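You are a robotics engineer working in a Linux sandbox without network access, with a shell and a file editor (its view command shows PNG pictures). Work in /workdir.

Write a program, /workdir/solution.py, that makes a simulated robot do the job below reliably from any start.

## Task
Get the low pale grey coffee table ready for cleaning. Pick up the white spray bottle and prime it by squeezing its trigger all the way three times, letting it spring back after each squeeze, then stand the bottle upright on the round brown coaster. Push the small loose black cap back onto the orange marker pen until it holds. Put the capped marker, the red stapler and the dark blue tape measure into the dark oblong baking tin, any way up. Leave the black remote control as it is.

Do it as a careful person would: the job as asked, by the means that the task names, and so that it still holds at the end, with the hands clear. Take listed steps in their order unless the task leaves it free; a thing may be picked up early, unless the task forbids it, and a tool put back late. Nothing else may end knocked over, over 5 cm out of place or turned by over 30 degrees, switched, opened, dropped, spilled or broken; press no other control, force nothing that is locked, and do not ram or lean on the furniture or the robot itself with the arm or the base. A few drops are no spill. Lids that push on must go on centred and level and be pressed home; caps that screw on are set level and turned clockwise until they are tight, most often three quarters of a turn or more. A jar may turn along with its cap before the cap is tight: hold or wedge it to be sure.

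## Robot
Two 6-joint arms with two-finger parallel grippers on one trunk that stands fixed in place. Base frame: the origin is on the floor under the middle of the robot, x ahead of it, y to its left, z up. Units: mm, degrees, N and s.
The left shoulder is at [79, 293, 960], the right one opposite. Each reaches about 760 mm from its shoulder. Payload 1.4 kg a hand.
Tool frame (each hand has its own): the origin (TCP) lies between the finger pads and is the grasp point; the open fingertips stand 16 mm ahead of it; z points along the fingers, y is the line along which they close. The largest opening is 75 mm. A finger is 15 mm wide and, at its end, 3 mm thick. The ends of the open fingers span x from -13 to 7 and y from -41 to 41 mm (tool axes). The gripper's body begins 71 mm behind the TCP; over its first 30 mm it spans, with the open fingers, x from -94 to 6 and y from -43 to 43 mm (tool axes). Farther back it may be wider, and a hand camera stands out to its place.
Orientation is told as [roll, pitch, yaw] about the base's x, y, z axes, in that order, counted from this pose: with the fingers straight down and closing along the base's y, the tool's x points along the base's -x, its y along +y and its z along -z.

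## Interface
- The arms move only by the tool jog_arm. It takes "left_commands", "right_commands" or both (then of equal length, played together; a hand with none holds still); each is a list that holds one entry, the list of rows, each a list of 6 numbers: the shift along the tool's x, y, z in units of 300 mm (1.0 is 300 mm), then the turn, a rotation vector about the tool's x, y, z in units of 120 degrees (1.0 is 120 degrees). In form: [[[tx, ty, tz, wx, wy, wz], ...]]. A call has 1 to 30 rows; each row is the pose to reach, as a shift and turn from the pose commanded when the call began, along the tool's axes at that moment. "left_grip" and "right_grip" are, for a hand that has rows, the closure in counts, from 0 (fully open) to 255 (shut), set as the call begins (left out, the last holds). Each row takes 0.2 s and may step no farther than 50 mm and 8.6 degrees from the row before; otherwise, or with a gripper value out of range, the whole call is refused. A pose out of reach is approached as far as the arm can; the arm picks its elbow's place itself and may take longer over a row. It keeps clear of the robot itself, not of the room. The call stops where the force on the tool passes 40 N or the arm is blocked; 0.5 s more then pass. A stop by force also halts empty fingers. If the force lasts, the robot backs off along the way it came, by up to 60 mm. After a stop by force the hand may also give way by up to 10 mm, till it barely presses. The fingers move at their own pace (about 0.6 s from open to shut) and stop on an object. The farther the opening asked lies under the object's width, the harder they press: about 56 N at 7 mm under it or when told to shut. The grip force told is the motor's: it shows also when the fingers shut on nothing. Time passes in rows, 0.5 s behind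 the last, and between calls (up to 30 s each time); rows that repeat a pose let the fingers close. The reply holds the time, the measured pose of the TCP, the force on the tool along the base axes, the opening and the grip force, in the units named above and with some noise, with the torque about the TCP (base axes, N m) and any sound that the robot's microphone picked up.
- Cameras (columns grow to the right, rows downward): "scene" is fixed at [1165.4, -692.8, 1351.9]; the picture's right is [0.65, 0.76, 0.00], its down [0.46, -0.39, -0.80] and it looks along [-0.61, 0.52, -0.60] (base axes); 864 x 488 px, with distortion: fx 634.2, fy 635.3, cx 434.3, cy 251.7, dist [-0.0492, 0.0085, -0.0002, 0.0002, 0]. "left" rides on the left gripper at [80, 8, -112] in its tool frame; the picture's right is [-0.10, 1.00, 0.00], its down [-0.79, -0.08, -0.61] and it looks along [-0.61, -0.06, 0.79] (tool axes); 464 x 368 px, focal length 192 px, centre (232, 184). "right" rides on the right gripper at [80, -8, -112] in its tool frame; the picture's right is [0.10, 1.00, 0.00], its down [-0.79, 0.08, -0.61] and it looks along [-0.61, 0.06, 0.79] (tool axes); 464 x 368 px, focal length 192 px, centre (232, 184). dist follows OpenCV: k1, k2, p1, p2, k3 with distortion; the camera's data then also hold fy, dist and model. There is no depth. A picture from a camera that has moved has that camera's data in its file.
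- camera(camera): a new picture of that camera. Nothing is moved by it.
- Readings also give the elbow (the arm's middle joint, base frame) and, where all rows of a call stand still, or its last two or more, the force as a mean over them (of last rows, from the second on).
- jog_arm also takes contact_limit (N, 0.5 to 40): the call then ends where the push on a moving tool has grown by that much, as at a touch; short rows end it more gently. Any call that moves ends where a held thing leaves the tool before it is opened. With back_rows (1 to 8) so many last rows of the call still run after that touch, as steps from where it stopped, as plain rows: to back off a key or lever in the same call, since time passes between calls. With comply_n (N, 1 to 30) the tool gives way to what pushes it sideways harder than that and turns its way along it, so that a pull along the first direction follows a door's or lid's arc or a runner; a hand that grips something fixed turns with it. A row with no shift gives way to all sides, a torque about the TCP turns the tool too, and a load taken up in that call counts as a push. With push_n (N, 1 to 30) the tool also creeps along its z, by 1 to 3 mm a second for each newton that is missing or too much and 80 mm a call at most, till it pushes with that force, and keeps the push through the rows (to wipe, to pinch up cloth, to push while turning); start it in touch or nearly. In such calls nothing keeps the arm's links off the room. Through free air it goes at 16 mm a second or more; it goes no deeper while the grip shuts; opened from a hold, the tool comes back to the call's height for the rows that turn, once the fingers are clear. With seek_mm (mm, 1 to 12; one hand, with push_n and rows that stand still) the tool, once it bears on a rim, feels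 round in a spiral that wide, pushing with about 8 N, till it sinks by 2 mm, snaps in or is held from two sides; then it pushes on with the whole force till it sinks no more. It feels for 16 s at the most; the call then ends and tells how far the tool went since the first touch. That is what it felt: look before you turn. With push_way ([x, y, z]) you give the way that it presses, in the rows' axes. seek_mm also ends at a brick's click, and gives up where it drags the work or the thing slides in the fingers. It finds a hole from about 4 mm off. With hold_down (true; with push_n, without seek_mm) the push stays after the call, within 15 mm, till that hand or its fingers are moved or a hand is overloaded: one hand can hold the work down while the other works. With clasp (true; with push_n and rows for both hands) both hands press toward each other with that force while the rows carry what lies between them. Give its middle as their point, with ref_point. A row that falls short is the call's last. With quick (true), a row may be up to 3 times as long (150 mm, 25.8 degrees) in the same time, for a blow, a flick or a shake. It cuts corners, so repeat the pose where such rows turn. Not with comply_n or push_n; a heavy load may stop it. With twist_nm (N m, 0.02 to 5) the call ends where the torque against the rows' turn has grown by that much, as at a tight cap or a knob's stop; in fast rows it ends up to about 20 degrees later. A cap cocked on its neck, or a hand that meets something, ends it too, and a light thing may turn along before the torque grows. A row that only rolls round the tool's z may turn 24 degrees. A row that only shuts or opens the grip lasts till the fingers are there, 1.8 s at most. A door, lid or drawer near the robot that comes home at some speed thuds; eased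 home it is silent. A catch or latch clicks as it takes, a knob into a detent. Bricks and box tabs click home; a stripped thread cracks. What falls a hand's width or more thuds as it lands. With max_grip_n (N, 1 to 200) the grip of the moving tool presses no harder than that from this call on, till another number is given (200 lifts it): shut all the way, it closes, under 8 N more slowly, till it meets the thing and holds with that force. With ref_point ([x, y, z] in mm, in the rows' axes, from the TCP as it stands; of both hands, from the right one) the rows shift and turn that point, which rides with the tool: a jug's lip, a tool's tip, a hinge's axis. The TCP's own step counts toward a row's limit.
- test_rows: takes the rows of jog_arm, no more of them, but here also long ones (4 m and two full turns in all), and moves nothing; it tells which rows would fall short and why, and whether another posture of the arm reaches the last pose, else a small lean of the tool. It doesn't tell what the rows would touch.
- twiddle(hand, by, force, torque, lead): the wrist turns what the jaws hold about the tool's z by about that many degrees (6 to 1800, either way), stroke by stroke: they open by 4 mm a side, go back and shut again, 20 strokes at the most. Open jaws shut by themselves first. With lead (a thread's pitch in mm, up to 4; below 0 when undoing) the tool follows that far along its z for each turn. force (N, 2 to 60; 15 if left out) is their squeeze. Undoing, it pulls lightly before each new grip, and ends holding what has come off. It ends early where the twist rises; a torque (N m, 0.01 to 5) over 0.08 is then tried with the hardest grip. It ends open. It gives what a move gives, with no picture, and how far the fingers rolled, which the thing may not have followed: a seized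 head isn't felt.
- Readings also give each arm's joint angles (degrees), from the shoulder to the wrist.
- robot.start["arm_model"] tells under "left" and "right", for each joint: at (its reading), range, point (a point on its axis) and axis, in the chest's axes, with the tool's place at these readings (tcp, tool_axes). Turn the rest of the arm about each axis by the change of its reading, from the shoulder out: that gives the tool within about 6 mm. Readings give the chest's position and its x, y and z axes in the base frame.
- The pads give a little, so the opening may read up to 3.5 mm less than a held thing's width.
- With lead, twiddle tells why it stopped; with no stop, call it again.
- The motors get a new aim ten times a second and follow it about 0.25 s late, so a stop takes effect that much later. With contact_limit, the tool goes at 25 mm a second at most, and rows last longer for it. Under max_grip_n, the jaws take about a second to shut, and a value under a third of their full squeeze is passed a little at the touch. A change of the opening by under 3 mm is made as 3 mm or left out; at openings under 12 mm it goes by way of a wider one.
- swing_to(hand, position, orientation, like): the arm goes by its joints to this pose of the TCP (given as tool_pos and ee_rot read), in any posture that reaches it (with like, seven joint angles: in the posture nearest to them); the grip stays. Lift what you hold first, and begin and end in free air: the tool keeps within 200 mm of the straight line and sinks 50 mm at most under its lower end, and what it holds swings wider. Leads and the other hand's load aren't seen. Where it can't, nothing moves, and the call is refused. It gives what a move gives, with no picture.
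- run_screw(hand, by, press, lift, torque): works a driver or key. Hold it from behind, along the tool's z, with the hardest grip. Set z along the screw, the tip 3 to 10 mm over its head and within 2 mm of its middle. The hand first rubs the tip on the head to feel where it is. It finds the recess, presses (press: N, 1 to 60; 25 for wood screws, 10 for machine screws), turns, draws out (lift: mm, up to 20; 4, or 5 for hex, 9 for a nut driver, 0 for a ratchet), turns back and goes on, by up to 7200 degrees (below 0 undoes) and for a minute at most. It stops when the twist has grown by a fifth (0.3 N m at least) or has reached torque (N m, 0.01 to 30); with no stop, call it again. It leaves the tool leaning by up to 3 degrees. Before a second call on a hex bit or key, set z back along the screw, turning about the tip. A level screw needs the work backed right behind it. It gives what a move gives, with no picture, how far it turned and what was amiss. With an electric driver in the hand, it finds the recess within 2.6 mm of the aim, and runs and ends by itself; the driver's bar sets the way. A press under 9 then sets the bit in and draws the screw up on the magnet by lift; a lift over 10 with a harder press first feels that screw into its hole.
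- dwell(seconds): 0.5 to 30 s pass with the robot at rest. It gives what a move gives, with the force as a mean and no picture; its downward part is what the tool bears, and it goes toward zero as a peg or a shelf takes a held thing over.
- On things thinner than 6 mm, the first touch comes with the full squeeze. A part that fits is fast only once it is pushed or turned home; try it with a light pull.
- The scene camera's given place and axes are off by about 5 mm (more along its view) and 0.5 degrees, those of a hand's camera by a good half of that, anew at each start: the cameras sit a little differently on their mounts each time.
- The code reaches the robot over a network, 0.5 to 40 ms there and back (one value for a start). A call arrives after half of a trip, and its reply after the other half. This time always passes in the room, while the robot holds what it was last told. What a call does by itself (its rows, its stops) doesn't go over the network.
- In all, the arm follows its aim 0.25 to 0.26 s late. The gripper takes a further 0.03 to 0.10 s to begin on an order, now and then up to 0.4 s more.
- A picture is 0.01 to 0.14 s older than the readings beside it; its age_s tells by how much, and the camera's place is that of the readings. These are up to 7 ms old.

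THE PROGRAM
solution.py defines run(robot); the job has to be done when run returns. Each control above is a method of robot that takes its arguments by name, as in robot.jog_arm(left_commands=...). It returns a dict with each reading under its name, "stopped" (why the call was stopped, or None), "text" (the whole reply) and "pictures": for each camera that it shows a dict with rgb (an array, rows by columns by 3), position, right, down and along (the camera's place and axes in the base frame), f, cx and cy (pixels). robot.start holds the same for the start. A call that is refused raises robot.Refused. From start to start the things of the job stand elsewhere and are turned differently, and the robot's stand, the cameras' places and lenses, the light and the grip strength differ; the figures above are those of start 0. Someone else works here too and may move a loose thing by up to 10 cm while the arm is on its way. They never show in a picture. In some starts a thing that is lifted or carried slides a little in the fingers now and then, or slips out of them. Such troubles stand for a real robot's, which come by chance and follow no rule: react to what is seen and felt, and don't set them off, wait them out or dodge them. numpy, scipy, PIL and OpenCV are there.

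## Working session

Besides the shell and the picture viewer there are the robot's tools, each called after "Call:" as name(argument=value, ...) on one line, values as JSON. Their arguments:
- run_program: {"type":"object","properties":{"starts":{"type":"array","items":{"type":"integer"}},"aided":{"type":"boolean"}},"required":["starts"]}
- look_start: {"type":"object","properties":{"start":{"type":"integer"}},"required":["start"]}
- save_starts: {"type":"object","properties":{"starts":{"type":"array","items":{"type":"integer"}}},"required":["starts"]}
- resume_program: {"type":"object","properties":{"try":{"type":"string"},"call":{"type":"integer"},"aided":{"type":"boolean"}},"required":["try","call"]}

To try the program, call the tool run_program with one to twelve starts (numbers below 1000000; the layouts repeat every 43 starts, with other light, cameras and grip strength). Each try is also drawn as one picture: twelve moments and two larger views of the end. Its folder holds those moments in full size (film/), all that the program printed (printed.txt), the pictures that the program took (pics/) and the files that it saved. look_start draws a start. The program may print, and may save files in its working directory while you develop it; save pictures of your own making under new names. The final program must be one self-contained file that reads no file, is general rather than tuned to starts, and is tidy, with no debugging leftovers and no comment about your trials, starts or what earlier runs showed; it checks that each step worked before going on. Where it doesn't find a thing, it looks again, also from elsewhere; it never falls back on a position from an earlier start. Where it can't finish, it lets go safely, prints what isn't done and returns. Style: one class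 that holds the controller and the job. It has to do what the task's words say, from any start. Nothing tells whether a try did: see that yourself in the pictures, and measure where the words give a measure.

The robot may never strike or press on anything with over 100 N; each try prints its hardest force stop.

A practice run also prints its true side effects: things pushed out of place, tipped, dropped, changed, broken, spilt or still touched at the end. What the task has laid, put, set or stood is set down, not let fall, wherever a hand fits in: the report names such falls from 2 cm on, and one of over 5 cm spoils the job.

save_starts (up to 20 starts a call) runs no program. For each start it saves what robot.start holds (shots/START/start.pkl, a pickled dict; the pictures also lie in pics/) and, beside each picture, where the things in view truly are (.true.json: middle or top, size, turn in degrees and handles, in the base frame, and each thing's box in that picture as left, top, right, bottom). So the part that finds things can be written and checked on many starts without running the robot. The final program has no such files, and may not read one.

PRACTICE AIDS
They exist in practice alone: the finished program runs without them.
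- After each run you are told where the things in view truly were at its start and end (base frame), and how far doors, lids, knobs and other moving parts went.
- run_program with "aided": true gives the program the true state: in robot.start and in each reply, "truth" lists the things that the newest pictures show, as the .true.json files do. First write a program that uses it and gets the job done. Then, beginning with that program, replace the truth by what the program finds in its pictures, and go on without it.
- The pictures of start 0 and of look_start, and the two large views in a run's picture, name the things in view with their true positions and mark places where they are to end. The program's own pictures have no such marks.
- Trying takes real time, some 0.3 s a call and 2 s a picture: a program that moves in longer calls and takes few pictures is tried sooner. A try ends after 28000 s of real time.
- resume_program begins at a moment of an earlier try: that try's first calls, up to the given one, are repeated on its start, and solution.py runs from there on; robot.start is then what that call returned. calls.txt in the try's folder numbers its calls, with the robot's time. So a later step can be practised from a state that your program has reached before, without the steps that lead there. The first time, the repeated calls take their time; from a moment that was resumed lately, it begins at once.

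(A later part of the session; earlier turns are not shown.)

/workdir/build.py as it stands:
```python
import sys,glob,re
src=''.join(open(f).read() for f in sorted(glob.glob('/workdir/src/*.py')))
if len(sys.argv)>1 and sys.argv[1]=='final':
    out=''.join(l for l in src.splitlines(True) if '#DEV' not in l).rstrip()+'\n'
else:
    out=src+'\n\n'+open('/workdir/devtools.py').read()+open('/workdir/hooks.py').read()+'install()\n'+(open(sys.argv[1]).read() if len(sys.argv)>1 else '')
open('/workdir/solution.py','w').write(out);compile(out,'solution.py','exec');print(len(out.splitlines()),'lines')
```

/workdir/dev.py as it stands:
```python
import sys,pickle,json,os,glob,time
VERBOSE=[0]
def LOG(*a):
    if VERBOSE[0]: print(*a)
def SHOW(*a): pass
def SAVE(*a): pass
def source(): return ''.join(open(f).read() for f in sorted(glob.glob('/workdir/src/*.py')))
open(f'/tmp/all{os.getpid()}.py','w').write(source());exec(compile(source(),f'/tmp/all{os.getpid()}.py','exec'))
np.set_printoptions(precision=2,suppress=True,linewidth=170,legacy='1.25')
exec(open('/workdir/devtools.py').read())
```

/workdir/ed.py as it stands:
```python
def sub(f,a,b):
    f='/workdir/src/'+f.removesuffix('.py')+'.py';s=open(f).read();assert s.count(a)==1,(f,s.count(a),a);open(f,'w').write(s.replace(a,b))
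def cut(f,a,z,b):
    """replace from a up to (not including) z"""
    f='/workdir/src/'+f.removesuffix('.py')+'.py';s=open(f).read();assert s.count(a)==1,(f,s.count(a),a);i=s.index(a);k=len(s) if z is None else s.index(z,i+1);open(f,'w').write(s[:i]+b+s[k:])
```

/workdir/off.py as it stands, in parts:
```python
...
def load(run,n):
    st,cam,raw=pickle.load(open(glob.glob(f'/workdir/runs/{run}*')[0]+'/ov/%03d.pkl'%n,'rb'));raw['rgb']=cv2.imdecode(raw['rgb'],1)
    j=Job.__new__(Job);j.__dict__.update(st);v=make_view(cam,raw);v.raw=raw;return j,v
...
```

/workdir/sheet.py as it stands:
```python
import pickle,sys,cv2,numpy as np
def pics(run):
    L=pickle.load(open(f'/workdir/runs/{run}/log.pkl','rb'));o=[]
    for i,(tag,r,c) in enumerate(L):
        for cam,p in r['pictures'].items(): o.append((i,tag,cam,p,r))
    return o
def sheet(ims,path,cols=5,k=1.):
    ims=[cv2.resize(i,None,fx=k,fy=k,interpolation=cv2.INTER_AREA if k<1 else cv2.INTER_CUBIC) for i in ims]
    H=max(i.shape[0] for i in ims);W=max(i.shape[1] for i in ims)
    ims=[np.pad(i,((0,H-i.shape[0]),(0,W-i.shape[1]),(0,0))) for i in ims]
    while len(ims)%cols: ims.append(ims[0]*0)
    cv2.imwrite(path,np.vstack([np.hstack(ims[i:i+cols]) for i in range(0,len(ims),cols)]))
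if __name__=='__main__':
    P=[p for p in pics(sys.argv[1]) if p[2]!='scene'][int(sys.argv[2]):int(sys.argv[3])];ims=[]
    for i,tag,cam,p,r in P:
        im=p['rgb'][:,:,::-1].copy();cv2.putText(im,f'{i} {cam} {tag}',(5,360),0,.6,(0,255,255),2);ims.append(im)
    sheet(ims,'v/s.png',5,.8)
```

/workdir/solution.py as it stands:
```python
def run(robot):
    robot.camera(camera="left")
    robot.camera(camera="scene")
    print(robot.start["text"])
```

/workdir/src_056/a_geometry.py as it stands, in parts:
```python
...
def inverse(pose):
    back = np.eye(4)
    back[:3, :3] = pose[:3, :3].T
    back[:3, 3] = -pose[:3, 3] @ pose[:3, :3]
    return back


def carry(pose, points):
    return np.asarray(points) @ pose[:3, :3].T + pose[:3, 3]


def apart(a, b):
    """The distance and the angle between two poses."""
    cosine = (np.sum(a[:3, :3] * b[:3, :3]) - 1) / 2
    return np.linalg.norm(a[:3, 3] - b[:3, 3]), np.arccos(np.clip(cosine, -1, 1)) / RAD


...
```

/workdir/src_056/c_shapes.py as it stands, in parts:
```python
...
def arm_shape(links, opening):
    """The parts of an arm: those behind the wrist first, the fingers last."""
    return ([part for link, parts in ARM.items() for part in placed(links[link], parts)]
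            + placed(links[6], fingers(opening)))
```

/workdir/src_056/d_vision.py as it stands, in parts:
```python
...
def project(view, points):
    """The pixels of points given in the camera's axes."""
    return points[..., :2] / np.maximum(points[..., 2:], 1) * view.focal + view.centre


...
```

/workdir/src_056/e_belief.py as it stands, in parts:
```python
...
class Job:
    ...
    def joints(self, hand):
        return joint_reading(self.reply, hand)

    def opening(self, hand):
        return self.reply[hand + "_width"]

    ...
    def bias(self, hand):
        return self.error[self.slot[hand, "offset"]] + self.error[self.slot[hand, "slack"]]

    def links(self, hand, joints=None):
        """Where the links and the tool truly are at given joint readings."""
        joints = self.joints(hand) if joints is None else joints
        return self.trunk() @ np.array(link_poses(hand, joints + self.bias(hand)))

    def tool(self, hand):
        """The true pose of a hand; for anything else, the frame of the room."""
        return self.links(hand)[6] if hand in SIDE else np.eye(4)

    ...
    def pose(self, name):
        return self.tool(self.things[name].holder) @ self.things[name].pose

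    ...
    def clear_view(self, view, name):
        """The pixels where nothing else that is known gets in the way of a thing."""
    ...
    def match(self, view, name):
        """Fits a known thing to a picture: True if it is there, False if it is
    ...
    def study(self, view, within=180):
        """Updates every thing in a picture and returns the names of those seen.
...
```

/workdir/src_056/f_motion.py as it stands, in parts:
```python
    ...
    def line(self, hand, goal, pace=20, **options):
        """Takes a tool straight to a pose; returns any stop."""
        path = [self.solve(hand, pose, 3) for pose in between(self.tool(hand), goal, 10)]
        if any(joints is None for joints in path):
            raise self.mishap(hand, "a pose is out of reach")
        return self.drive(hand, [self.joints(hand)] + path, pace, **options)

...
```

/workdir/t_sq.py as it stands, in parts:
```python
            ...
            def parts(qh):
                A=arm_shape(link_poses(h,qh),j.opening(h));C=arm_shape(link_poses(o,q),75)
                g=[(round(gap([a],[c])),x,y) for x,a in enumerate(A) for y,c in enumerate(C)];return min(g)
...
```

View /workdir/v/o.jpg

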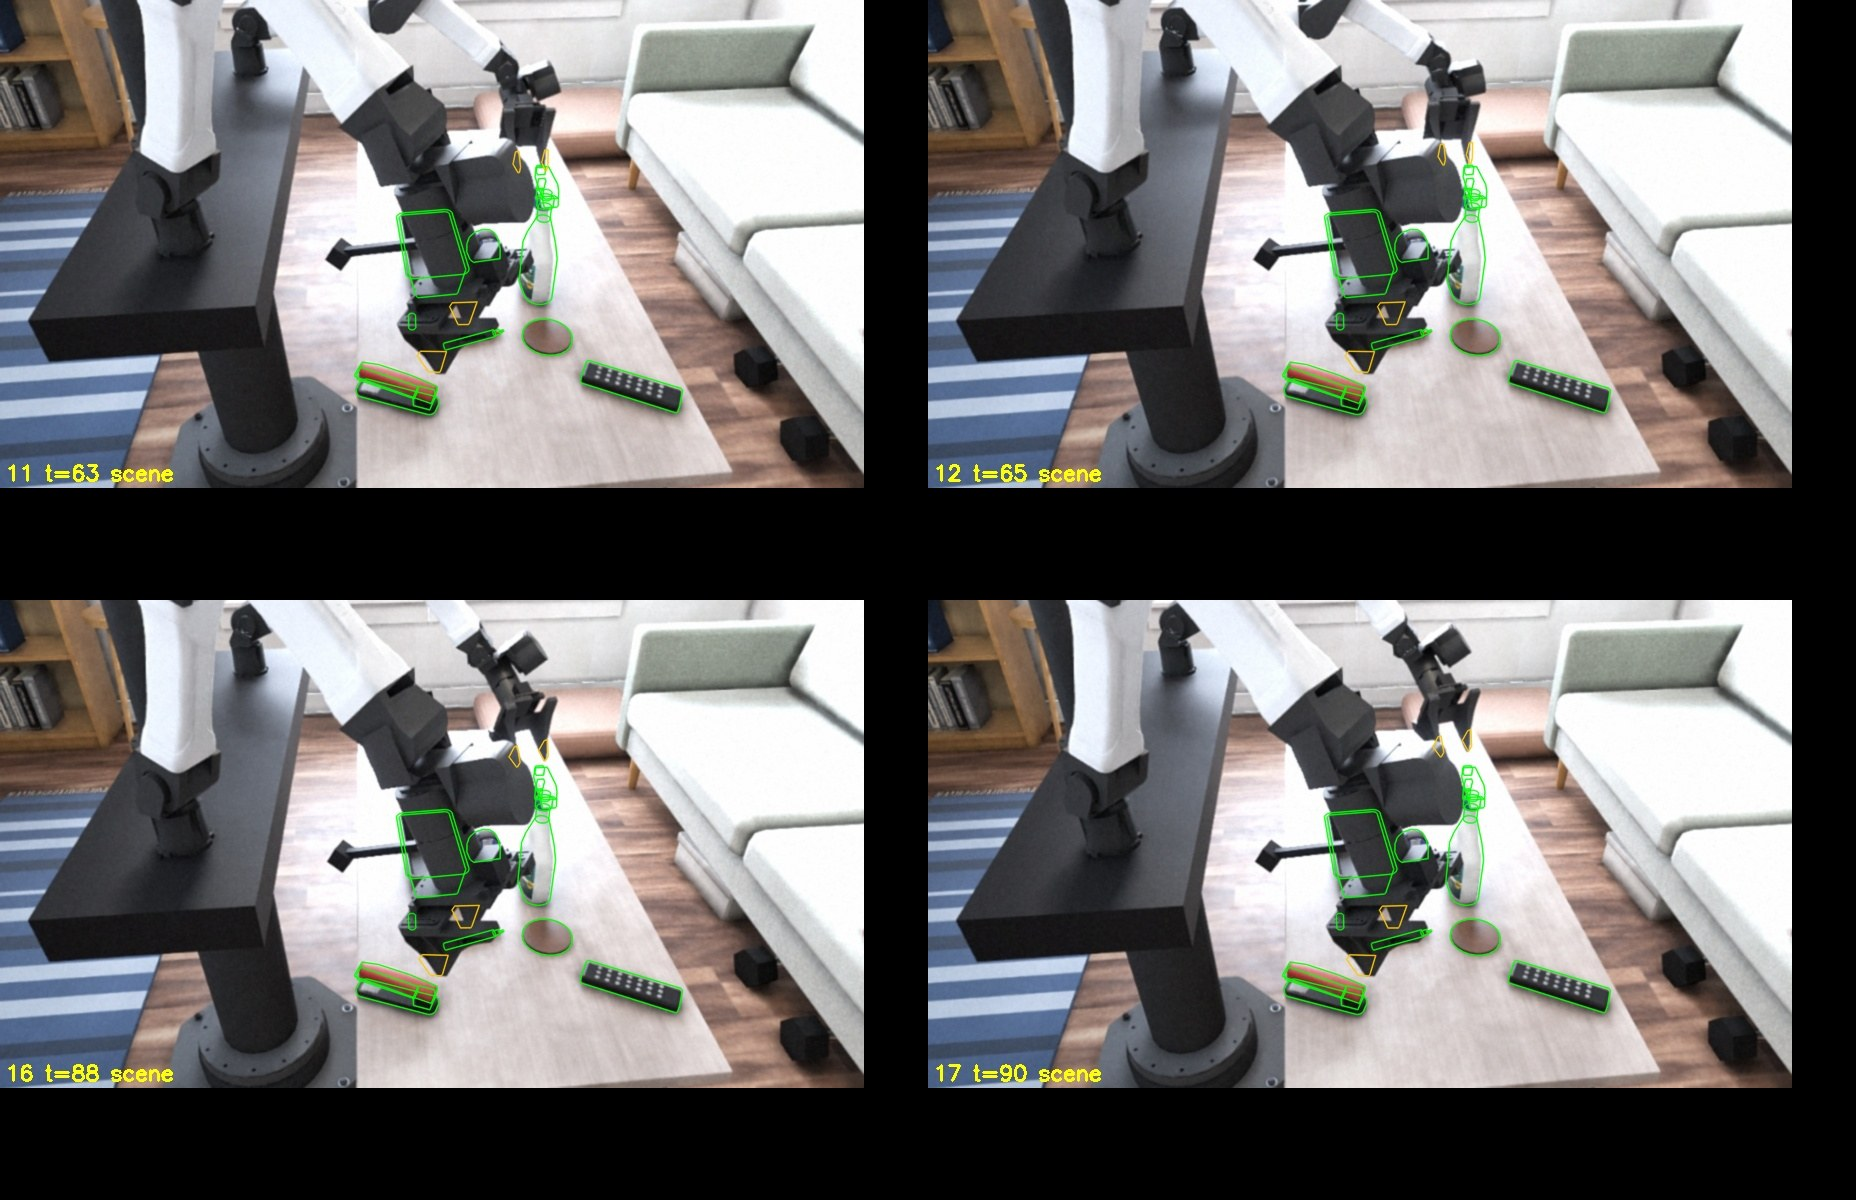

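```bash
cd /workdir && cat src/e_belief*
```

```text
# What is known of the room and the robot, and how far it is trusted.

PLAIN_THINGS = ("bottle", "stapler", "pen", "coaster", "tin")
FAINT_THINGS = ("tape", "remote", "cap")
SURE_ENOUGH = {"cap": 0.82, "tin": 0.68, "tape": 0.68}
SURVEY = [(330, 350, 0, 0, 0), (440, 280, -10, 12, 0), (400, 150, -50, 8, -40),
          (310, 130, -30, -5, 30)]
CHEST = shift(z=960)
MIDDLE = np.array([360, 0])
STAND_OFF, RELEASE = 75, 14
CARRY_HEIGHTS = 30, 45, 105
# For each base: from how high a thing is set down on it, and from how high without a check.
DESCENTS = {None: (25, 12), "coaster": (25, 12), "tin": (85, 26)}
CENTRED, ON_COASTER = 14, 28  # how far the bottle may be off the middle of the coaster
ATTEMPTS = 10
FIRST_PUSH, MOST_PUSH = 3, 30  # N
ENTERED = 3.5  # how far short of home the cap reads, at most, once the pen's nose is in
SLACK = 0.25
DOUBTS = {"trunk": [0.5, 1.2, 2.2, 10, 10, 6], ("scene", "mount"): [0.5, 0.5, 0.5, 5, 5, 9]}
for _hand in SIDE:
    DOUBTS[_hand, "offset"] = [2.5] * 6
    DOUBTS[_hand, "slack"] = [SLACK] * 6
    DOUBTS[_hand, "mount"] = [0.25, 0.25, 0.25, 3, 3, 5]


def tool_reading(reply, hand):
    pose = shift(*reply[hand + "_tool_pos"])
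    pose[:3, :3] = Rotation.from_euler("xyz", reply[hand + "_ee_rot"], degrees=True).as_matrix()
    return pose @ FINGERS_DOWN


def joint_reading(reply, hand):
    angles, sign = reply[hand + "_joint angles"], -SIDE[hand]
    return np.array([sign * angles[0], angles[1], angles[3], angles[4],
                     sign * (angles[5] - 90), sign * angles[6]])


def cheapest(options, judge, most, enough=12):
    """The cheapest of the options (cost, details), once a judge has added to their costs.

    The judge sees so many at the most, and none after enough of them passed.
    With none to be judged they count as they are. The cost is infinite if none will do.
    """
    options = sorted(options, key=lambda option: option[0])
    best = options[0] if options and not most else (np.inf, None, None)
    for cost, *details in options[:most]:
        if cost + 0.05 >= best[0] or not enough:
            break
        cost += judge(*details)
        enough -= cost < np.inf
        best = min(best, (cost, *details), key=lambda option: option[0])
    return best


def any_grip(*_):
    """The purpose that every hand and grip serves."""
    return 0


class Job:
    """The controller of the two arms, and the job that it does with them."""

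    def __init__(self, robot):
        self.robot = robot
        self.reply = robot.start
        self.slot = {key: slice(6 * i, 6 * i + 6) for i, key in enumerate([*DOUBTS, *SHAPES])}
        self.prior = np.diag(np.r_[np.ravel(list(DOUBTS.values())), np.zeros(6 * len(SHAPES))] ** 2)
        self.forget()
        self.packed, self.field = {}, None
        self.squeezes, self.tip, self.troubles, self.heard = 0, np.eye(4), [], ""
        self.random = np.random.default_rng(0)
        self.mounts = {}
        for camera, picture in robot.start["pictures"].items():
            carrier = tool_reading(robot.start, camera) if camera in SIDE else np.eye(4)
            self.mounts[camera] = inverse(carrier) @ make_view(camera, picture).given
        self.arms = {hand: SimpleNamespace(
            command=tool_reading(robot.start, hand), adrift=True, way=np.zeros(6),
            sag=np.zeros(6), held=None, width=0, rest=0, mishaps=[], pen_tries=0) for hand in SIDE}

    # Where everything is. One Kalman filter holds the errors of the robot's
    # readings and the places of the things, on the table or in a hand.

    def forget(self):
        self.error, self.spread, self.things = np.zeros(len(self.prior)), self.prior.copy(), {}

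    def joints(self, hand):
        return joint_reading(self.reply, hand)

    def opening(self, hand):
        return self.reply[hand + "_width"]

    def trunk(self):
        return CHEST @ from_twist(self.error[self.slot["trunk"]]) @ inverse(CHEST)

    def bias(self, hand):
        return self.error[self.slot[hand, "offset"]] + self.error[self.slot[hand, "slack"]]

    def links(self, hand, joints=None):
        """Where the links and the tool truly are at given joint readings."""
        joints = self.joints(hand) if joints is None else joints
        return self.trunk() @ np.array(link_poses(hand, joints + self.bias(hand)))

    def tool(self, hand):
        """The true pose of a hand; for anything else, the frame of the room."""
        return self.links(hand)[6] if hand in SIDE else np.eye(4)

    def eye(self, camera):
        twist = self.error[self.slot[camera, "mount"]]
        return self.tool(camera) @ self.mounts[camera] @ from_twist(twist)

    def pose(self, name):
        return self.tool(self.things[name].holder) @ self.things[name].pose

    def rates(self, hand, body):
        """How a body that rides on a hand moves with each unknown."""
        rates = np.zeros((6, len(self.error)))
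        if hand in SIDE:
            joints = np.array([lever(link, body)[:, axis]
                               for link, (_, axis) in zip(self.links(hand), LINKS)]).T
            rates[:, self.slot[hand, "offset"]] = rates[:, self.slot[hand, "slack"]] = joints
            rates[:, self.slot["trunk"]] = lever(CHEST, body)
        return rates

    def note(self, reply):
        """Takes in new readings. The farther an arm went, the less its old slack tells."""
        for hand in SIDE:
            went = abs(joint_reading(reply, hand) - self.joints(hand)).sum()
            keep = np.exp(-went / 80) * (1 - 0.08 * ramp(went, 0.3, 2))
            slot = self.slot[hand, "slack"]
            self.error[slot] *= keep
            self.spread[slot] *= keep
            self.spread[:, slot] *= keep
            self.spread[slot, slot] += (1 - keep**2) * SLACK**2 * np.eye(6)
        self.reply = reply
        self.heard += "".join(line for line in reply["text"].splitlines()
                              if line.startswith("heard"))

    def register(self, name, pose, spread, holder=None):
        """Starts afresh with a thing's pose, in the room or in a hand."""
        slot = self.slot[name]
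        self.spread[slot] = self.spread[:, slot] = 0
        self.spread[slot, slot] = spread
        thing = self.things.setdefault(name, SimpleNamespace(handled=False, lead=0))
        thing.pose, thing.holder, thing.handled = pose, holder, thing.handled or holder is not None
        thing.sightings, thing.lost, thing.astray, thing.sought = 0, False, False, False

    def lose(self, name):
        """Notes that a thing has surely moved or fallen over, so that only a search finds it."""
        thing = self.things[name]
        thing.lost = thing.astray = thing.handled = True

    def correct(self, rates, weight, pull):
        gain = self.spread @ rates.T @ np.linalg.inv(
            np.eye(len(pull)) + weight @ rates @ self.spread @ rates.T)
        self.error += gain @ pull
        self.spread -= gain @ weight @ rates @ self.spread
        self.spread = (self.spread + self.spread.T) / 2
        for name, thing in self.things.items():
            thing.pose = thing.pose @ from_twist(self.error[self.slot[name]])
            self.error[self.slot[name]] = 0

    def clear_view(self, view, name):
        """The pixels where nothing else that is known gets in the way of a thing."""
        back = inverse(self.eye(view.camera))
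        covers, neighbours = [(placed(back, TRUNK)[0], 10)], []
        for hand in SIDE:
            parts = arm_shape(back @ self.links(hand), self.opening(hand))
            if hand == view.camera:
                covers += [(part, 0.7) for part in [parts[4], *parts[-6:]]]
            elif name in self.things and self.things[name].holder == hand:
                covers += [(part, 1) for part in parts[-6::3]]
                neighbours += [(part, 4) for part in parts[:-6] + parts[-5:-3] + parts[-2:]]
            else:
                covers += [(part, 10) for part in parts[:-6]] + [(part, 3) for part in parts[-6:]]
        poses = {other: self.pose(other) for other in self.things if other != name}
        poses.update({other: self.pose("tin") @ pose for other, pose in self.packed.items()})
        for other, pose in poses.items():
            (covers if other == "pen" else neighbours).extend(
                (part, 1.5) for part in placed(back @ pose, SHAPES[other]))
        # What lies behind a thing matters only if the thing has no strong colour.
        faint = main_part(name).colour in ("dark", "brown")
        depth = (back @ self.pose(name))[2, 3] if name in self.things and not faint else np.inf
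        covers += [(part, margin) for part, margin in neighbours if part.centre[2] < depth]
        clear = clear_of(view, covers)
        if view.camera in SIDE:
            clear[290:] = False
        return clear

    def match(self, view, name):
        """Fits a known thing to a picture: True if it is there, False if it is
        plainly not, None if the picture doesn't tell."""
        thing, pose, eye = self.things[name], self.pose(name), self.eye(view.camera)
        if thing.astray:
            return False
        if name == "tin" and unit(eye[:3, 3] - carry(pose, 69 * Z))[2] < 0.3:
            return None  # Its mouth is seen edge-on.
        rates = self.rates(thing.holder, pose) - self.rates(view.camera, pose)
        rates[:, self.slot[name]] += np.eye(6)
        rates[:, self.slot[view.camera, "mount"]] -= lever(eye, pose)
        spread, clear = rates @ self.spread @ rates.T, self.clear_view(view, name)
        fits = [fit_shape(view, shapes[name], inverse(eye) @ pose, spread, clear, name)
                for shapes in (SHAPES, EDGES) if name in shapes]
        fit = max(filter(None, fits), key=lambda fit: fit.quality, default=None)
        LOG('match', view.camera, name, fit and (round(fit.quality,2), round(fit.shown,2), round(fit.surprise,1)))  #DEV
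        if is_sound(fit, 0.12 if name == "cap" and thing.holder else 0.3):
            self.correct(rates, fit.weight, fit.pull)
            thing.sightings, thing.lost = thing.sightings + 1, False
            return True
        if fit and fit.shown > (0.35 if name == "tin" else 0.6):
            if fit.quality < 0.45 * ramp(fit.shown, 0.15, 0.6) or fit.surprise > 20:
                return False
        return None

    def match_fingers(self, view):
        """Learns from a hand's own fingers how its camera sits."""
        eye, tool = self.eye(view.camera), self.tool(view.camera)
        rates = np.zeros((6, len(self.error)))
        rates[:, self.slot[view.camera, "mount"]] = -lever(eye, tool)
        fit = fit_shape(view, fingers(self.opening(view.camera)), inverse(eye) @ tool,
                        rates @ self.spread @ rates.T, clear_of(view, []))
        LOG('match', view.camera, 'fingers', fit and (round(fit.quality,2), round(fit.shown,2), round(fit.surprise,1)))  #DEV
        if fit and fit.quality > 0.85 and fit.surprise < 20:
            self.correct(rates, fit.weight, fit.pull)

    def seek(self, view, name, within):
        """Searches a picture for a thing on the table, round where it last was."""
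        known = self.things.get(name)
        rests = RESTS[name] if known and known.handled else RESTS[name][:1]
        near, within = (self.pose(name)[:2, 3], within) if known else (0, np.inf)
        score, pose = search(*self.sight(view, name), name, rests, near, within)
        LOG('seek', view.camera, name, round(score,2), None if pose is None else (pose[:3,3].round(), round(heading(pose[:2,0]+pose[:2,2]))))  #DEV
        if known and score > 0.5:
            pose = min(pose @ turn(Z, range(0, 360, SYMMETRY.get(name, 360))),
                       key=lambda twin: apart(twin, known.pose)[1])
            if np.max(apart(pose, known.pose)) <= 12:
                known.lost = known.astray = False
        if score < SURE_ENOUGH.get(name, 0.72):
            return False
        self.register(name, pose, on_table(name, pose, 12, 6))
        self.things[name].lead = 0
        self.match(view, name)
        return True

    def sight(self, view, name):
        return view, self.eye(view.camera), self.clear_view(view, name)

    def loosen(self, name):
        """Allows for a thing's having moved on the table, or slid in the fingers."""
        thing = self.things[name]
        if thing.holder:
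            self.register(name, thing.pose, in_hand(thing.pose), thing.holder)
        else:
            pose = settled(name, thing.pose)
            self.register(name, pose, on_table(name, pose, 10, 5))

    def recover(self, view, name, within):
        """Looks round the place of a thing that isn't there; returns whether it was found."""
        # The tin seldom shows whole, as a search needs it; a looser fit follows a nudge.
        if name == "tin" and not self.things[name].lost:
            self.loosen(name)
            if self.match(view, name):
                return True
        self.things[name].lost = True
        return self.seek(view, name, within)

    def find_nib(self, view):
        """Turns the pen end for end if it has fitted the last pictures plainly better so."""
        def quality(change):
            fit = fit_shape(view, SHAPES["pen"], seen @ change, np.diag([1.0, 1, 0, 1, 1, 6]),
                            clear, "pen")
            return fit.quality if fit else 0

        _, eye, clear = self.sight(view, "pen")
        pen, seen = self.things["pen"], inverse(eye) @ self.pose("pen")
        slides = np.array([shift(z=way) for way in (-11, 0, 11)])
        flips = slides @ shift(z=-9) @ turn(X, 180)
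        kept, flipped = ([quality(change) for change in changes] for changes in (slides, flips))
        if min(max(kept), max(flipped)) > 0:
            trust = ramp(max(kept + flipped), 0.7, 0.9)
            pen.lead = min(pen.lead + trust * (max(kept) - max(flipped)), 0.25)
            LOG('nib', round(max(kept), 2), round(max(flipped), 2), round(pen.lead, 2))  #DEV
        if pen.lead < -0.08:
            LOG('nib flipped')  #DEV
            pen.pose, pen.lead = pen.pose @ flips[np.argmax(flipped)], -pen.lead
            self.loosen("pen")
            self.match(view, "pen")

    def study(self, view, within=180):
        """Updates every thing in a picture and returns the names of those seen.

        One that is plainly not at its place is sought within a distance of it.
        """
        verdicts = dict.fromkeys(self.things)
        for _ in range(2):
            for name in SHAPES:
                if name in verdicts and not verdicts[name]:
                    verdicts[name] = self.match(view, name)
            if not any(verdicts.values()):
                break
        for name, verdict in verdicts.items():
            if verdict is False and within and not self.things[name].holder:
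                verdicts[name] = self.recover(view, name, within)
        if verdicts.get("pen") and view.camera != OTHER.get(self.things["pen"].holder):
            self.find_nib(view)
        return {name for name, verdict in verdicts.items() if verdict}
```

```bash
cd /workdir && grep -n "def clear_of" -A22 src/d_vision*; cat off.py | head -70; cat t_865c.py | head -40
```

```text
194:def clear_of(view, covers):
195-    """The pixels outside the parts (in the camera's axes), each widened by its margin."""
196-    hidden = np.ones(view.size[::-1], np.uint8)
197-    hidden[3:-3, 3:-3] = 0
198-    for part, margin in covers:
199-        front, behind = part.points[part.points[:, 2] > 15], part.points[part.points[:, 2] <= 15]
200-        if len(front):
201-            share = (front[:, None, 2:] - 15) / (front[:, None, 2:] - behind[:, 2:])
202-            cuts = (front[:, None] + share * (behind - front[:, None])).reshape(-1, 3)
203-            hull = cv2.convexHull(np.rint(project(view, np.vstack([front, cuts]))).astype(np.int32))
204-            width = 2 * (1.5 + margin * view.focal[0] / max(part.centre[2], 100))
205-            cv2.fillConvexPoly(hidden, hull, 1)
206-            cv2.polylines(hidden, [hull], True, 1, int(width))
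207-    return hidden == 0
208-
209-
210-def blobs(view, eye, part, clear, near, within):
211-    """The likeliest places (x, y) of a part: blobs of its colour and size, at its height."""
212-    cell = 4
213-    grid = np.stack(np.meshgrid(np.arange(100, 840, cell), np.arange(-720, 720, cell),
214-                                [part.centre[2]]), axis=-1)[:, :, 0]
215-    seen = carry(inverse(eye), grid)
216-    pixels = np.clip(project(view, seen), -10, 2000)
from dev import *
class Fake:
    Refused=KeyError
    def __init__(s,n): s.start=pickle.load(open(f'/workdir/shots/{n}/start.pkl','rb'))
def setjoints(j,hand,q):
    s=-SIDE[hand];j.reply=dict(j.reply);j.reply[hand+'_joint angles']=[s*q[0],q[1],0,q[2],q[3],s*q[4]+90,s*q[5]]
def world(n):
    j=Job(Fake(n));T=true_poses(n)
    for k,p in T.items(): j.register(k,settled(k,p),on_table(k,p,1,1))
    for h in SIDE: setjoints(j,h,parked(h))
    j.field=ConvexHull([p[:2,3] for p in T.values()]).equations
    return j
def load(run,n):
    st,cam,raw=pickle.load(open(glob.glob(f'/workdir/runs/{run}*')[0]+'/ov/%03d.pkl'%n,'rb'));raw['rgb']=cv2.imdecode(raw['rgb'],1)
    j=Job.__new__(Job);j.__dict__.update(st);v=make_view(cam,raw);v.raw=raw;return j,v
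def shots(run):
    d=glob.glob(f'/workdir/runs/{run}*')[0];S=[]
    for r,c,raw in pickle.load(open(d+'/shots.pkl','rb')):
        v=make_view(c['camera'],raw);v.raw=raw;S.append((r,v))
    n=int(d.split('start')[-1]);return n,Job(Fake(n)),S
from sheet import sheet
def rest_at(j,h,aim):
    a=j.arms[h];q=aim
    for _ in range(3):
        L=j.links(h,q);b=yielding(L,carry(L[6],carry(j.things[a.held].pose,80*Z*(a.held=='bottle'))),WEIGHTS.get(a.held,0)*Z) if a.held and a.way.any() else 0
        q=aim-friction(L)*a.way-b
    return q
class Halt(BaseException): pass
class Dry:
    """follows commands exactly; stops at a picture"""
    Refused=KeyError;n=0
    def __init__(s,j): s.j=j
    def test_rows(s,**k): return {'text':''}
    def camera(s,**k): raise Halt
    def dwell(s,**k): return s.j.reply
    def swing_to(s,**k): return s.j.reply
    def jog_arm(s,**k):
        j=s.j;old=j.reply
        for h in SIDE:
            if h+'_commands' in k:
                r=np.array(k[h+'_commands'][0][-1]);P=j.arms[h].command@from_twist(np.r_[r[3:]*120,r[:3]*300]);setjoints(j,h,rest_at(j,h,joints_for(h,P)))
            if h+'_grip' in k: j.reply=dict(j.reply);j.reply[h+'_width']=max(75*(1-k[h+'_grip']/255),j.arms[h].width if j.arms[h].held else 0)
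        new=dict(j.reply,stopped=None,text='');j.reply=old;return new
def dry(run,n):
    if isinstance(n,str): j=Job.__new__(Job);j.__dict__.update(pickle.load(open(glob.glob(f'/workdir/runs/{run}*')[0]+f'/{n}.state','rb')))
    else: j,v=load(run,n);j.study(v)
    j.robot=Dry(j);return j
def explain(j,hand,q):
    L=j.links(hand,q);arm=arm_shape(L,j.opening(hand))[1:]+placed(L[6],j.load(hand))
    o={'trunk':TRUNK,'arm':arm_shape(j.links(OTHER[hand]),j.opening(OTHER[hand]))}|{n:j.solids(n) for n,t in j.things.items() if t.holder!=hand}
    return {k:round(gap(arm,p)) for k,p in o.items() if gap(arm,p)<60},'low',round(lowest(arm)-TABLE),'leeway',round(j.leeway({hand:q}))
def spy():
    old=Job.route
    def route(s,hand,goal,m,level):
        r=old(s,hand,goal,m,level)
        if not r and m<15 and level: LOG('NOLEVEL')
        if not r and m<15 and not level: LOG("NOPATH",hand,s.joints(hand).round(),explain(s,hand,s.joints(hand)),goal.round(),explain(s,hand,goal))
        return r
    Job.route=route
from off import *
import json,glob
from PIL import Image
j,v=load('051_start865',73)
print('tin',j.pose('tin')[:3,3].round())
print(j.study(v))
f=sorted(glob.glob('runs/054_start865/pics/*scene.png'))[-1]
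raw=json.load(open(f[:-4]+'.json'));raw['rgb']=np.array(Image.open(f).convert('RGB'))
print({k:v for k,v in raw.items() if k!='rgb'})
v=make_view('scene',raw)
print(j.study(v));print('tin',j.pose('tin')[:3,3].round(),j.things['tin'].lost)
```

```bash
cd /workdir && python - <<'E'
from ed import *
sub('e_belief','''            else:
                covers += [(part, 10) for part in parts[:-6]] + [(part, 3) for part in parts[-6:]]
''','''            elif name in self.things and apart(self.tool(hand), self.pose(name))[0] < 200:
                covers += [(part, 10) for part in parts[:-6]] + [(part, 3) for part in parts[-6:]]
            else:
                covers += [(part, 14) for part in parts]
''')
E
python build.py; cat > t_890.py <<'E'
from off import *
for n in (11,12,16,17,19):
    j,v=load('056_start890',n)
    j.things['pen'].lost=False
    print(n,j.match(v,'pen'))
j,v=load('056_start890',11)
c=j.clear_view(v,'pen');im=v.raw['rgb'][...,::-1].copy() if False else v.raw['rgb'].copy();im[~c]=im[~c]//2+np.array([0,0,120],np.uint8)
cv2.imwrite('v/o.jpg',cv2.resize(im,None,fx=1.6,fy=1.6))
E
timeout 200 python t_890.py
```

```text
2631 lines
11 None
12 None
16 None
17 None
19 None
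```

View /workdir/v/o.jpg

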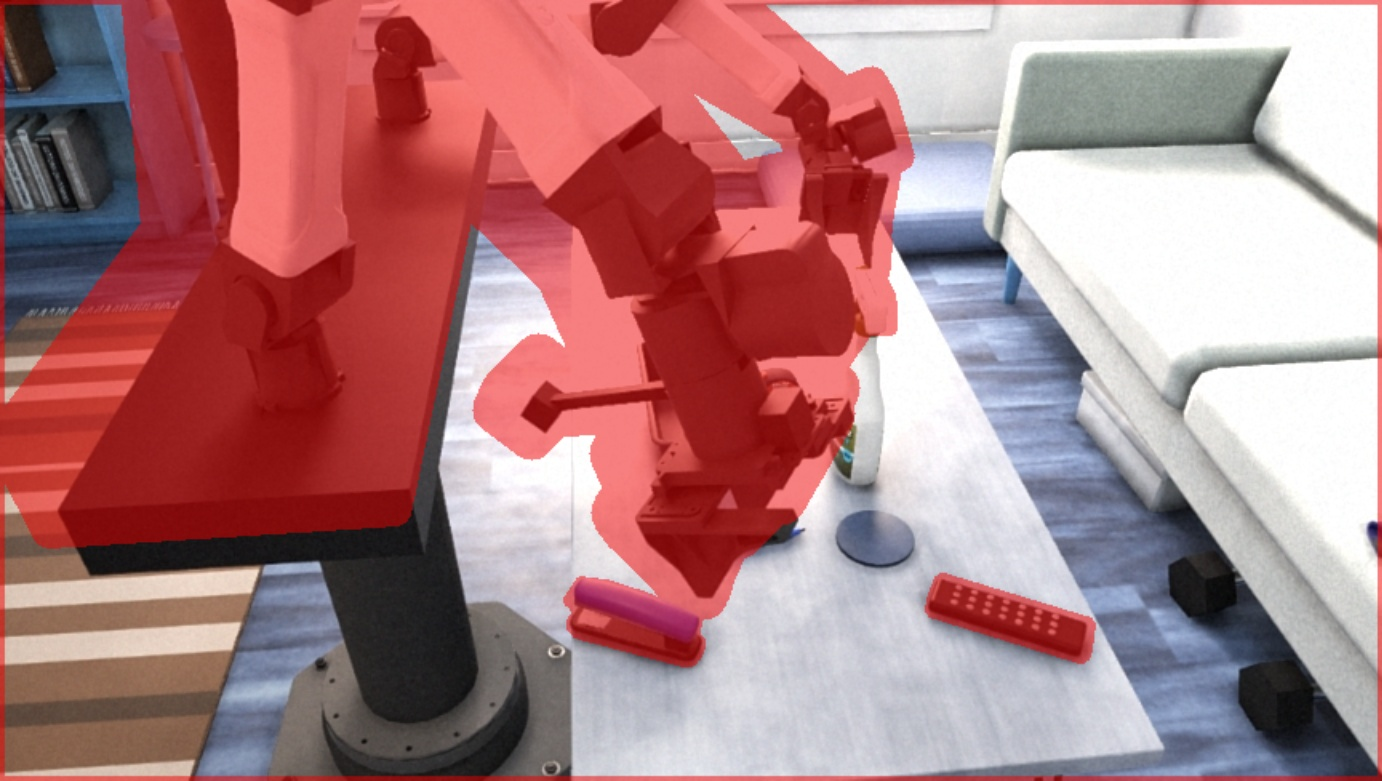

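```bash
cd /workdir && cat > t_890b.py <<'E'
from off import *
j,v=load('056_start890',11)
im=np.clip(255*(v.raw['rgb'][...,::-1]/255.)**.55,0,255).astype(np.uint8)
k=5;x0,y0,x1,y1=320,200,560,400
a=cv2.resize(im[y0:y1,x0:x1],None,fx=4,fy=4,interpolation=cv2.INTER_CUBIC);b=a.copy()
back=inverse(j.eye('scene'))
for i,p in enumerate(arm_shape(back@j.links('right'),j.opening('right'))):
    h=cv2.convexHull(np.rint((project(v,p.points)-[x0,y0])*4).astype(np.int32));cv2.polylines(b,[h],True,(0,255,0),1)
cv2.imwrite('v/o.jpg',np.hstack([a,b]));print(j.joints('right'),j.opening('right'),j.bias('right'),j.tool('right').round(2))
E
timeout 200 python t_890b.py; grep -n "^ARM" -B3 -A32 src/b_arm*
```

```text
[-29.9  19.8 115.1  25.3   0.5  -0.1] 74.9 [-0.16 -0.87  1.7  -2.93 -2.12  0.14] [[  -0.79    0.51    0.35  369.15]
 [   0.48    0.86   -0.17 -499.65]
 [  -0.39    0.03   -0.92  842.81]
 [   0.      0.      0.      1.  ]]
```

View /workdir/v/o.jpg

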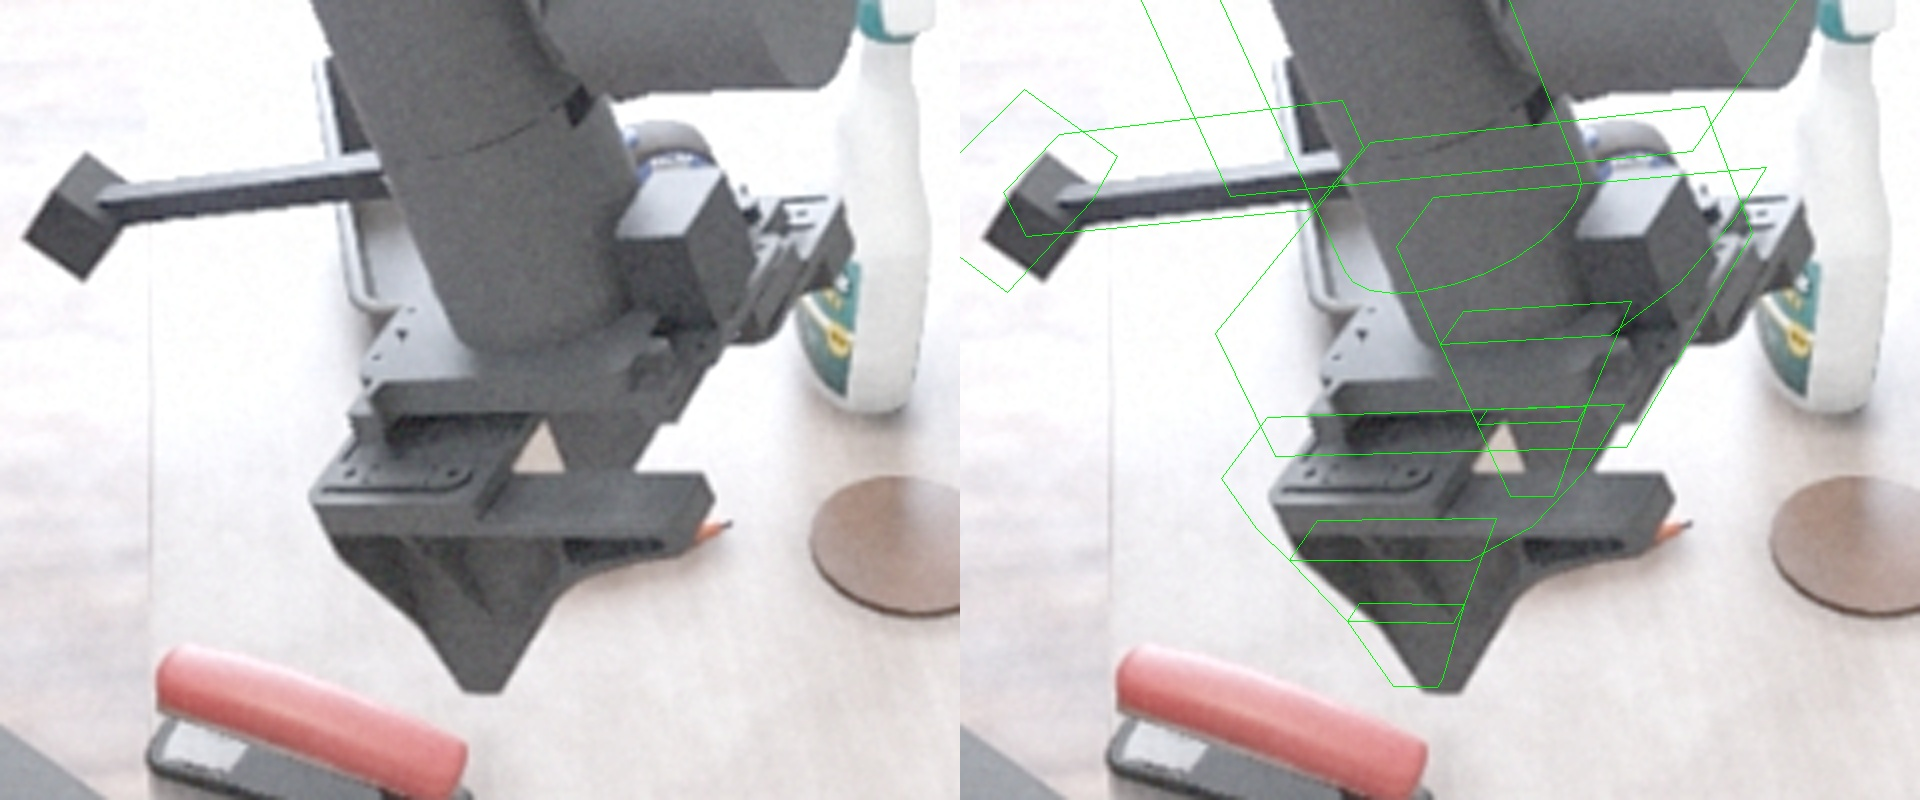

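```bash
cd /workdir && grep -n "ARM\b\|FINGER\b" src/*; sed -n 1,75p src/c_shapes*
```

```text
src/c_shapes.py:156:ARM = {1: [solid(None, box((-42, 42), (-50, 50), (30, 305)))],
src/c_shapes.py:166:FINGER = [solid("dark", *FINGER_RINGS[:2]), solid(None, *FINGER_RINGS[1:3]),
src/c_shapes.py:172:    return (placed(shift(y=opening / 2), FINGER)
src/c_shapes.py:173:            + placed(shift(y=-opening / 2) @ MIRROR, FINGER))
src/c_shapes.py:178:    return ([part for link, parts in ARM.items() for part in placed(links[link], parts)]
src/cc_grips.py:44:    return placed(pose, ARM[6] + fingers(opening))
src/cc_grips.py:61:            pose[2, 3] += max(0, TABLE + 1.5 - lowest(placed(pose, FINGER)))
src/g_handling.py:41:        camera_in_tin = gap(placed(pose, ARM[6][3:]), tin, 5) < 5
# Shapes are lists of convex parts. A standing thing has its origin under its
# middle; the pen and the cap have theirs in the middle, with z toward the tip.

Part = namedtuple("Part", "colour points planes centre radius")


def solid(colour, *point_sets):
    points = np.vstack(point_sets)
    hull = ConvexHull(points)
    centre = (points.min(axis=0) + points.max(axis=0)) / 2
    return Part(colour, points[hull.vertices], np.unique(hull.equations.round(3), axis=0),
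                centre, np.linalg.norm(points - centre, axis=1).max())


def ring(z, long, wide=None, corner=None, x=0):
    """A level circle, or a rectangle with round corners, by its half sizes."""
    wide = wide or long
    corner = corner or wide
    angles = np.arange(7.5, 360, 15) * RAD
    cos, sin = np.cos(angles), np.sin(angles)
    return np.c_[x + np.sign(cos) * (long - corner) + corner * cos,
                 np.sign(sin) * (wide - corner) + corner * sin, z + 0 * cos]


def slab(half, *profile):
    """A profile in the x-z plane, drawn out to both sides."""
    return np.array([(x, y, z) for x, z in profile for y in (-half, half)], float)


def box(xs, ys, zs):
    return np.array(list(itertools.product(xs, ys, zs)), float)


def placed(pose, shape):
    """A shape carried to a pose."""
    back = inverse(pose)
    return [Part(part.colour, carry(pose, part.points), part.planes @ back,
                 carry(pose, part.centre), part.radius) for part in shape]


def parting(a, b):
    """A lower bound of the distance between two parts, by Gilbert's descent."""
    way, best = a.points.mean(axis=0) - b.points.mean(axis=0), -np.inf
    for _ in range(14):
        nearest = a.points[(a.points @ way).argmin()] - b.points[(b.points @ way).argmax()]
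        best = max(best, nearest @ way / np.sqrt(way @ way + 1e-9))
        step = nearest - way
        way = way + step * min(max(-way @ step / (step @ step + 1e-9), 0), 1)
    return best


def gap(these, those, most=60.0):
    """A lower bound of the distance between two shapes, negative where they overlap."""
    if not those:
        return most
    rough = np.linalg.norm(np.array([a.centre for a in these])[:, None]
                           - [b.centre for b in those], axis=2)
    rough -= np.add.outer([a.radius for a in these], [b.radius for b in those])
    for i, j in zip(*np.nonzero(rough < most)):
        a, b, bound = these[i], those[j], rough[i, j]
        for one, other in ((a, b), (b, a)):
            if bound < most:
                heights = (one.points @ other.planes[:, :3].T).min(axis=0) + other.planes[:, 3]
                bound = max(bound, heights.max())
        if -25 < bound < min(most, 14):
            bound = max(bound, parting(a, b))
        most = min(most, bound)
    return most


TABLE = 452
SHAPES = {
    "tin": [solid("dark", ring(0, 104.6, 44.7, 6), ring(67.5, 119.1, 58.6, 12)),
            solid("dark", ring(67.5, 125, 65.2, 17.6), ring(69.5, 125, 65.2, 17.6))],
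    "coaster": [solid("brown", ring(0, 48), ring(6, 48))],
```

```bash
cd /workdir && sed -n 148,190p src/c_shapes*; ls runs/056_start890/film | head -20
```

```text
    yaw = heading([spin[0, 0] + spin[1, 1], spin[1, 0] - spin[0, 1]])
    return shift(*pose[:2, 3]) @ turn(Z, yaw) @ rest


# The robot: parts in the axes of the link that carries them; 6 is the tool.

TRUNK = [solid(None, box((-90, 150), (-440, 440), (830, 915))),
         solid(None, box((-90, 90), (-90, 90), (0, 830)))]
ARM = {1: [solid(None, box((-42, 42), (-50, 50), (30, 305)))],
       2: [solid(None, box((-95, 0), (-42, 42), (0, 60)), box((-92, -28), (-38, 38), (275,)))],
       3: [solid(None, box((-90, 32), (-36, 36), (20, 106)))],
       6: [solid(None, ring(-190, 31, x=-44), ring(-101, 31, x=-44)),
           solid(None, box((-94, 6), (-43, 43), (-101, -63))),
           solid(None, box((-14, 80), (-14, 14), (-130, -116))),
           solid(None, slab(22, (72, -117), (88, -104), (107, -127), (92, -141)))]}
FINGER_LEVELS = [(16, -7, 7, 3), (-10, -25, 7.5, 7), (-38, -46, 8, 15.5), (-53, -72, 8, 21),
                 (-71, -94, 8, 24)]
FINGER_RINGS = [box((back, front), (0, thick), (z,)) for z, back, front, thick in FINGER_LEVELS]
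FINGER = [solid("dark", *FINGER_RINGS[:2]), solid(None, *FINGER_RINGS[1:3]),
          solid(None, *FINGER_RINGS[2:])]
MIRROR = np.diag([1.0, -1, 1, 1])


def fingers(opening):
    return (placed(shift(y=opening / 2), FINGER)
            + placed(shift(y=-opening / 2) @ MIRROR, FINGER))


def arm_shape(links, opening):
    """The parts of an arm: those behind the wrist first, the fingers last."""
    return ([part for link, parts in ARM.items() for part in placed(links[link], parts)]
            + placed(links[6], fingers(opening)))


00_0s.png
01_58s.png
02_90s.png
03_134s.png
04_182s.png
05_235s.png
06_273s.png
07_290s.png
08_297s.png
09_362s.png
10_402s.png
11_435s.png
```

```bash
cd /workdir && cat > t_spur.py <<'E'
from off import *
import os
C=[]
for d in sorted(glob.glob('runs/05[56]_*')):
    for f in sorted(glob.glob(d+'/ov/*.pkl')):
        st,cam,raw=pickle.load(open(f,'rb'))
        if cam!='scene': continue
        j=Job.__new__(Job);j.__dict__.update(st)
        e=j.eye('scene')
        for h in SIDE:
            T=j.tool(h);r=T[:3,3]-e[:3,3];dist=np.linalg.norm(r);u=T[:3,:3].T@r/dist
            p=carry(inverse(e),T[:3,3]);
            if abs(p[0]/p[2])<.5 and abs(p[1]/p[2])<.28: C.append((u,dist,d.split('/')[1],int(f[-7:-4]),h,j.opening(h),j.arms[h].held))
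pickle.dump(C,open('v/spur.pkl','wb'))
for sg in (1,-1):
    for c in sorted(C,key=lambda c:-sg*c[0][1]+c[1]/4000)[:14]: print(c[0].round(2),round(c[1]),c[2:])
    print()
E
timeout 500 python t_spur.py
```

```text
[0.34 0.94 0.01] 727 ('056_start887', 47, 'left', 13.6, 'cap')
[ 0.34  0.94 -0.  ] 735 ('056_start887', 50, 'left', 13.6, 'cap')
[0.34 0.94 0.01] 729 ('056_start887', 45, 'left', 13.6, 'cap')
[0.37 0.92 0.11] 667 ('056_start883', 44, 'left', 23.9, 'bottle')
[0.34 0.94 0.01] 737 ('056_start887', 53, 'left', 13.6, 'cap')
[0.38 0.92 0.1 ] 667 ('056_start883', 47, 'left', 23.9, 'bottle')
[0.39 0.92 0.11] 666 ('056_start883', 49, 'left', 23.9, 'bottle')
[0.4  0.91 0.1 ] 665 ('056_start883', 51, 'left', 23.9, 'bottle')
[0.4  0.91 0.1 ] 663 ('056_start883', 54, 'left', 23.9, 'bottle')
[0.4  0.91 0.1 ] 663 ('056_start883', 53, 'left', 23.9, 'bottle')
[0.07 0.94 0.34] 787 ('055_start876', 43, 'left', 13.7, 'cap')
[0.07 0.94 0.35] 789 ('055_start876', 45, 'left', 13.7, 'cap')
[0.27 0.96 0.11] 882 ('056_start885', 48, 'left', 13.3, 'cap')
[0.27 0.96 0.12] 885 ('056_start885', 50, 'left', 13.3, 'cap')

[-0.29 -0.9   0.33] 743 ('055_start865', 67, 'right', 13.0, 'cap')
[-0.27 -0.9   0.35] 744 ('055_start865', 70, 'right', 13.0, 'cap')
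[-0.28 -0.9   0.34] 739 ('055_start865', 64, 'right', 13.0, 'cap')
[-0.29 -0.9   0.34] 738 ('055_start865', 62, 'right', 13.0, 'cap')
[ 0.43 -0.89  0.15] 776 ('055_start876', 63, 'left', 13.3, 'cap')
[ 0.44 -0.89  0.15] 786 ('055_start876', 68, 'left', 13.3, 'cap')
[ 0.44 -0.88  0.16] 779 ('055_start876', 65, 'left', 13.3, 'cap')
[ 0.44 -0.88  0.16] 789 ('055_start876', 71, 'left', 13.3, 'cap')
[ 0.45 -0.88  0.16] 789 ('055_start876', 74, 'left', 13.3, 'cap')
[-0.34 -0.83  0.45] 823 ('055_start877', 103, 'right', 12.9, 'cap')
[-0.32 -0.83  0.46] 824 ('055_start877', 106, 'right', 12.9, 'cap')
[-0.33 -0.82  0.47] 810 ('055_start877', 100, 'right', 12.9, 'cap')
[ 0.5  -0.82  0.28] 794 ('056_start887', 43, 'left', 13.6, 'cap')
[ 0.39 -0.84  0.38] 943 ('056_start893', 69, 'left', 31.7, 'tape')
```

```bash
cd /workdir && cat > t_spur2.py <<'E'
from off import *
ims=[]
for run,n,h,y in [('056_start887',50,'left',-1),('055_start876',45,'left',-1),('056_start883',51,'left',-1),('055_start865',70,'right',1),('055_start876',68,'left',1),('056_start893',69,'left',1)]:
    j,v=load(run,n);j.study(v)
    im=np.clip(255*(v.raw['rgb'][...,::-1]/255.)**.5,0,255).astype(np.uint8)
    T=inverse(j.eye('scene'))@j.tool(h);k=4
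    xs=np.arange(-125,35,1/k);zs=np.arange(-115,30,1/k);o=j.opening(h)/2
    G=np.stack(np.meshgrid(xs,[y*(o+10)],zs),-1)[0].transpose(1,0,2)
    px=project(v,carry(T,G)).astype(np.float32)
    a=cv2.remap(im,px[...,0],px[...,1],cv2.INTER_CUBIC)
    f=lambda x,z:(int((x+125)*k),int((z+115)*k))
    for x in range(-120,31,20): cv2.line(a,f(x,-115),f(x,-112),(0,0,255),1);cv2.putText(a,str(x),f(x-3,-108),0,.4,(0,0,255),1)
    for z in range(-100,21,20): cv2.line(a,f(-125,z),f(-122,z),(0,0,255),1);cv2.putText(a,str(z),f(-121,z+1),0,.4,(0,0,255),1)
    P=[f(b,z) for z,b,fr,t in FINGER_LEVELS]+[f(fr,z) for z,b,fr,t in FINGER_LEVELS[::-1]]
    cv2.polylines(a,[np.array(P)],True,(0,255,0),1);cv2.putText(a,f'{run} {h} y{y}',(300,570),0,.5,(0,0,255),1)
    ims.append(a)
cv2.imwrite('v/o.jpg',np.vstack([np.hstack(ims[:3]),np.hstack(ims[3:])]))
E
timeout 300 python t_spur2.py
```

```text
(no output)
```

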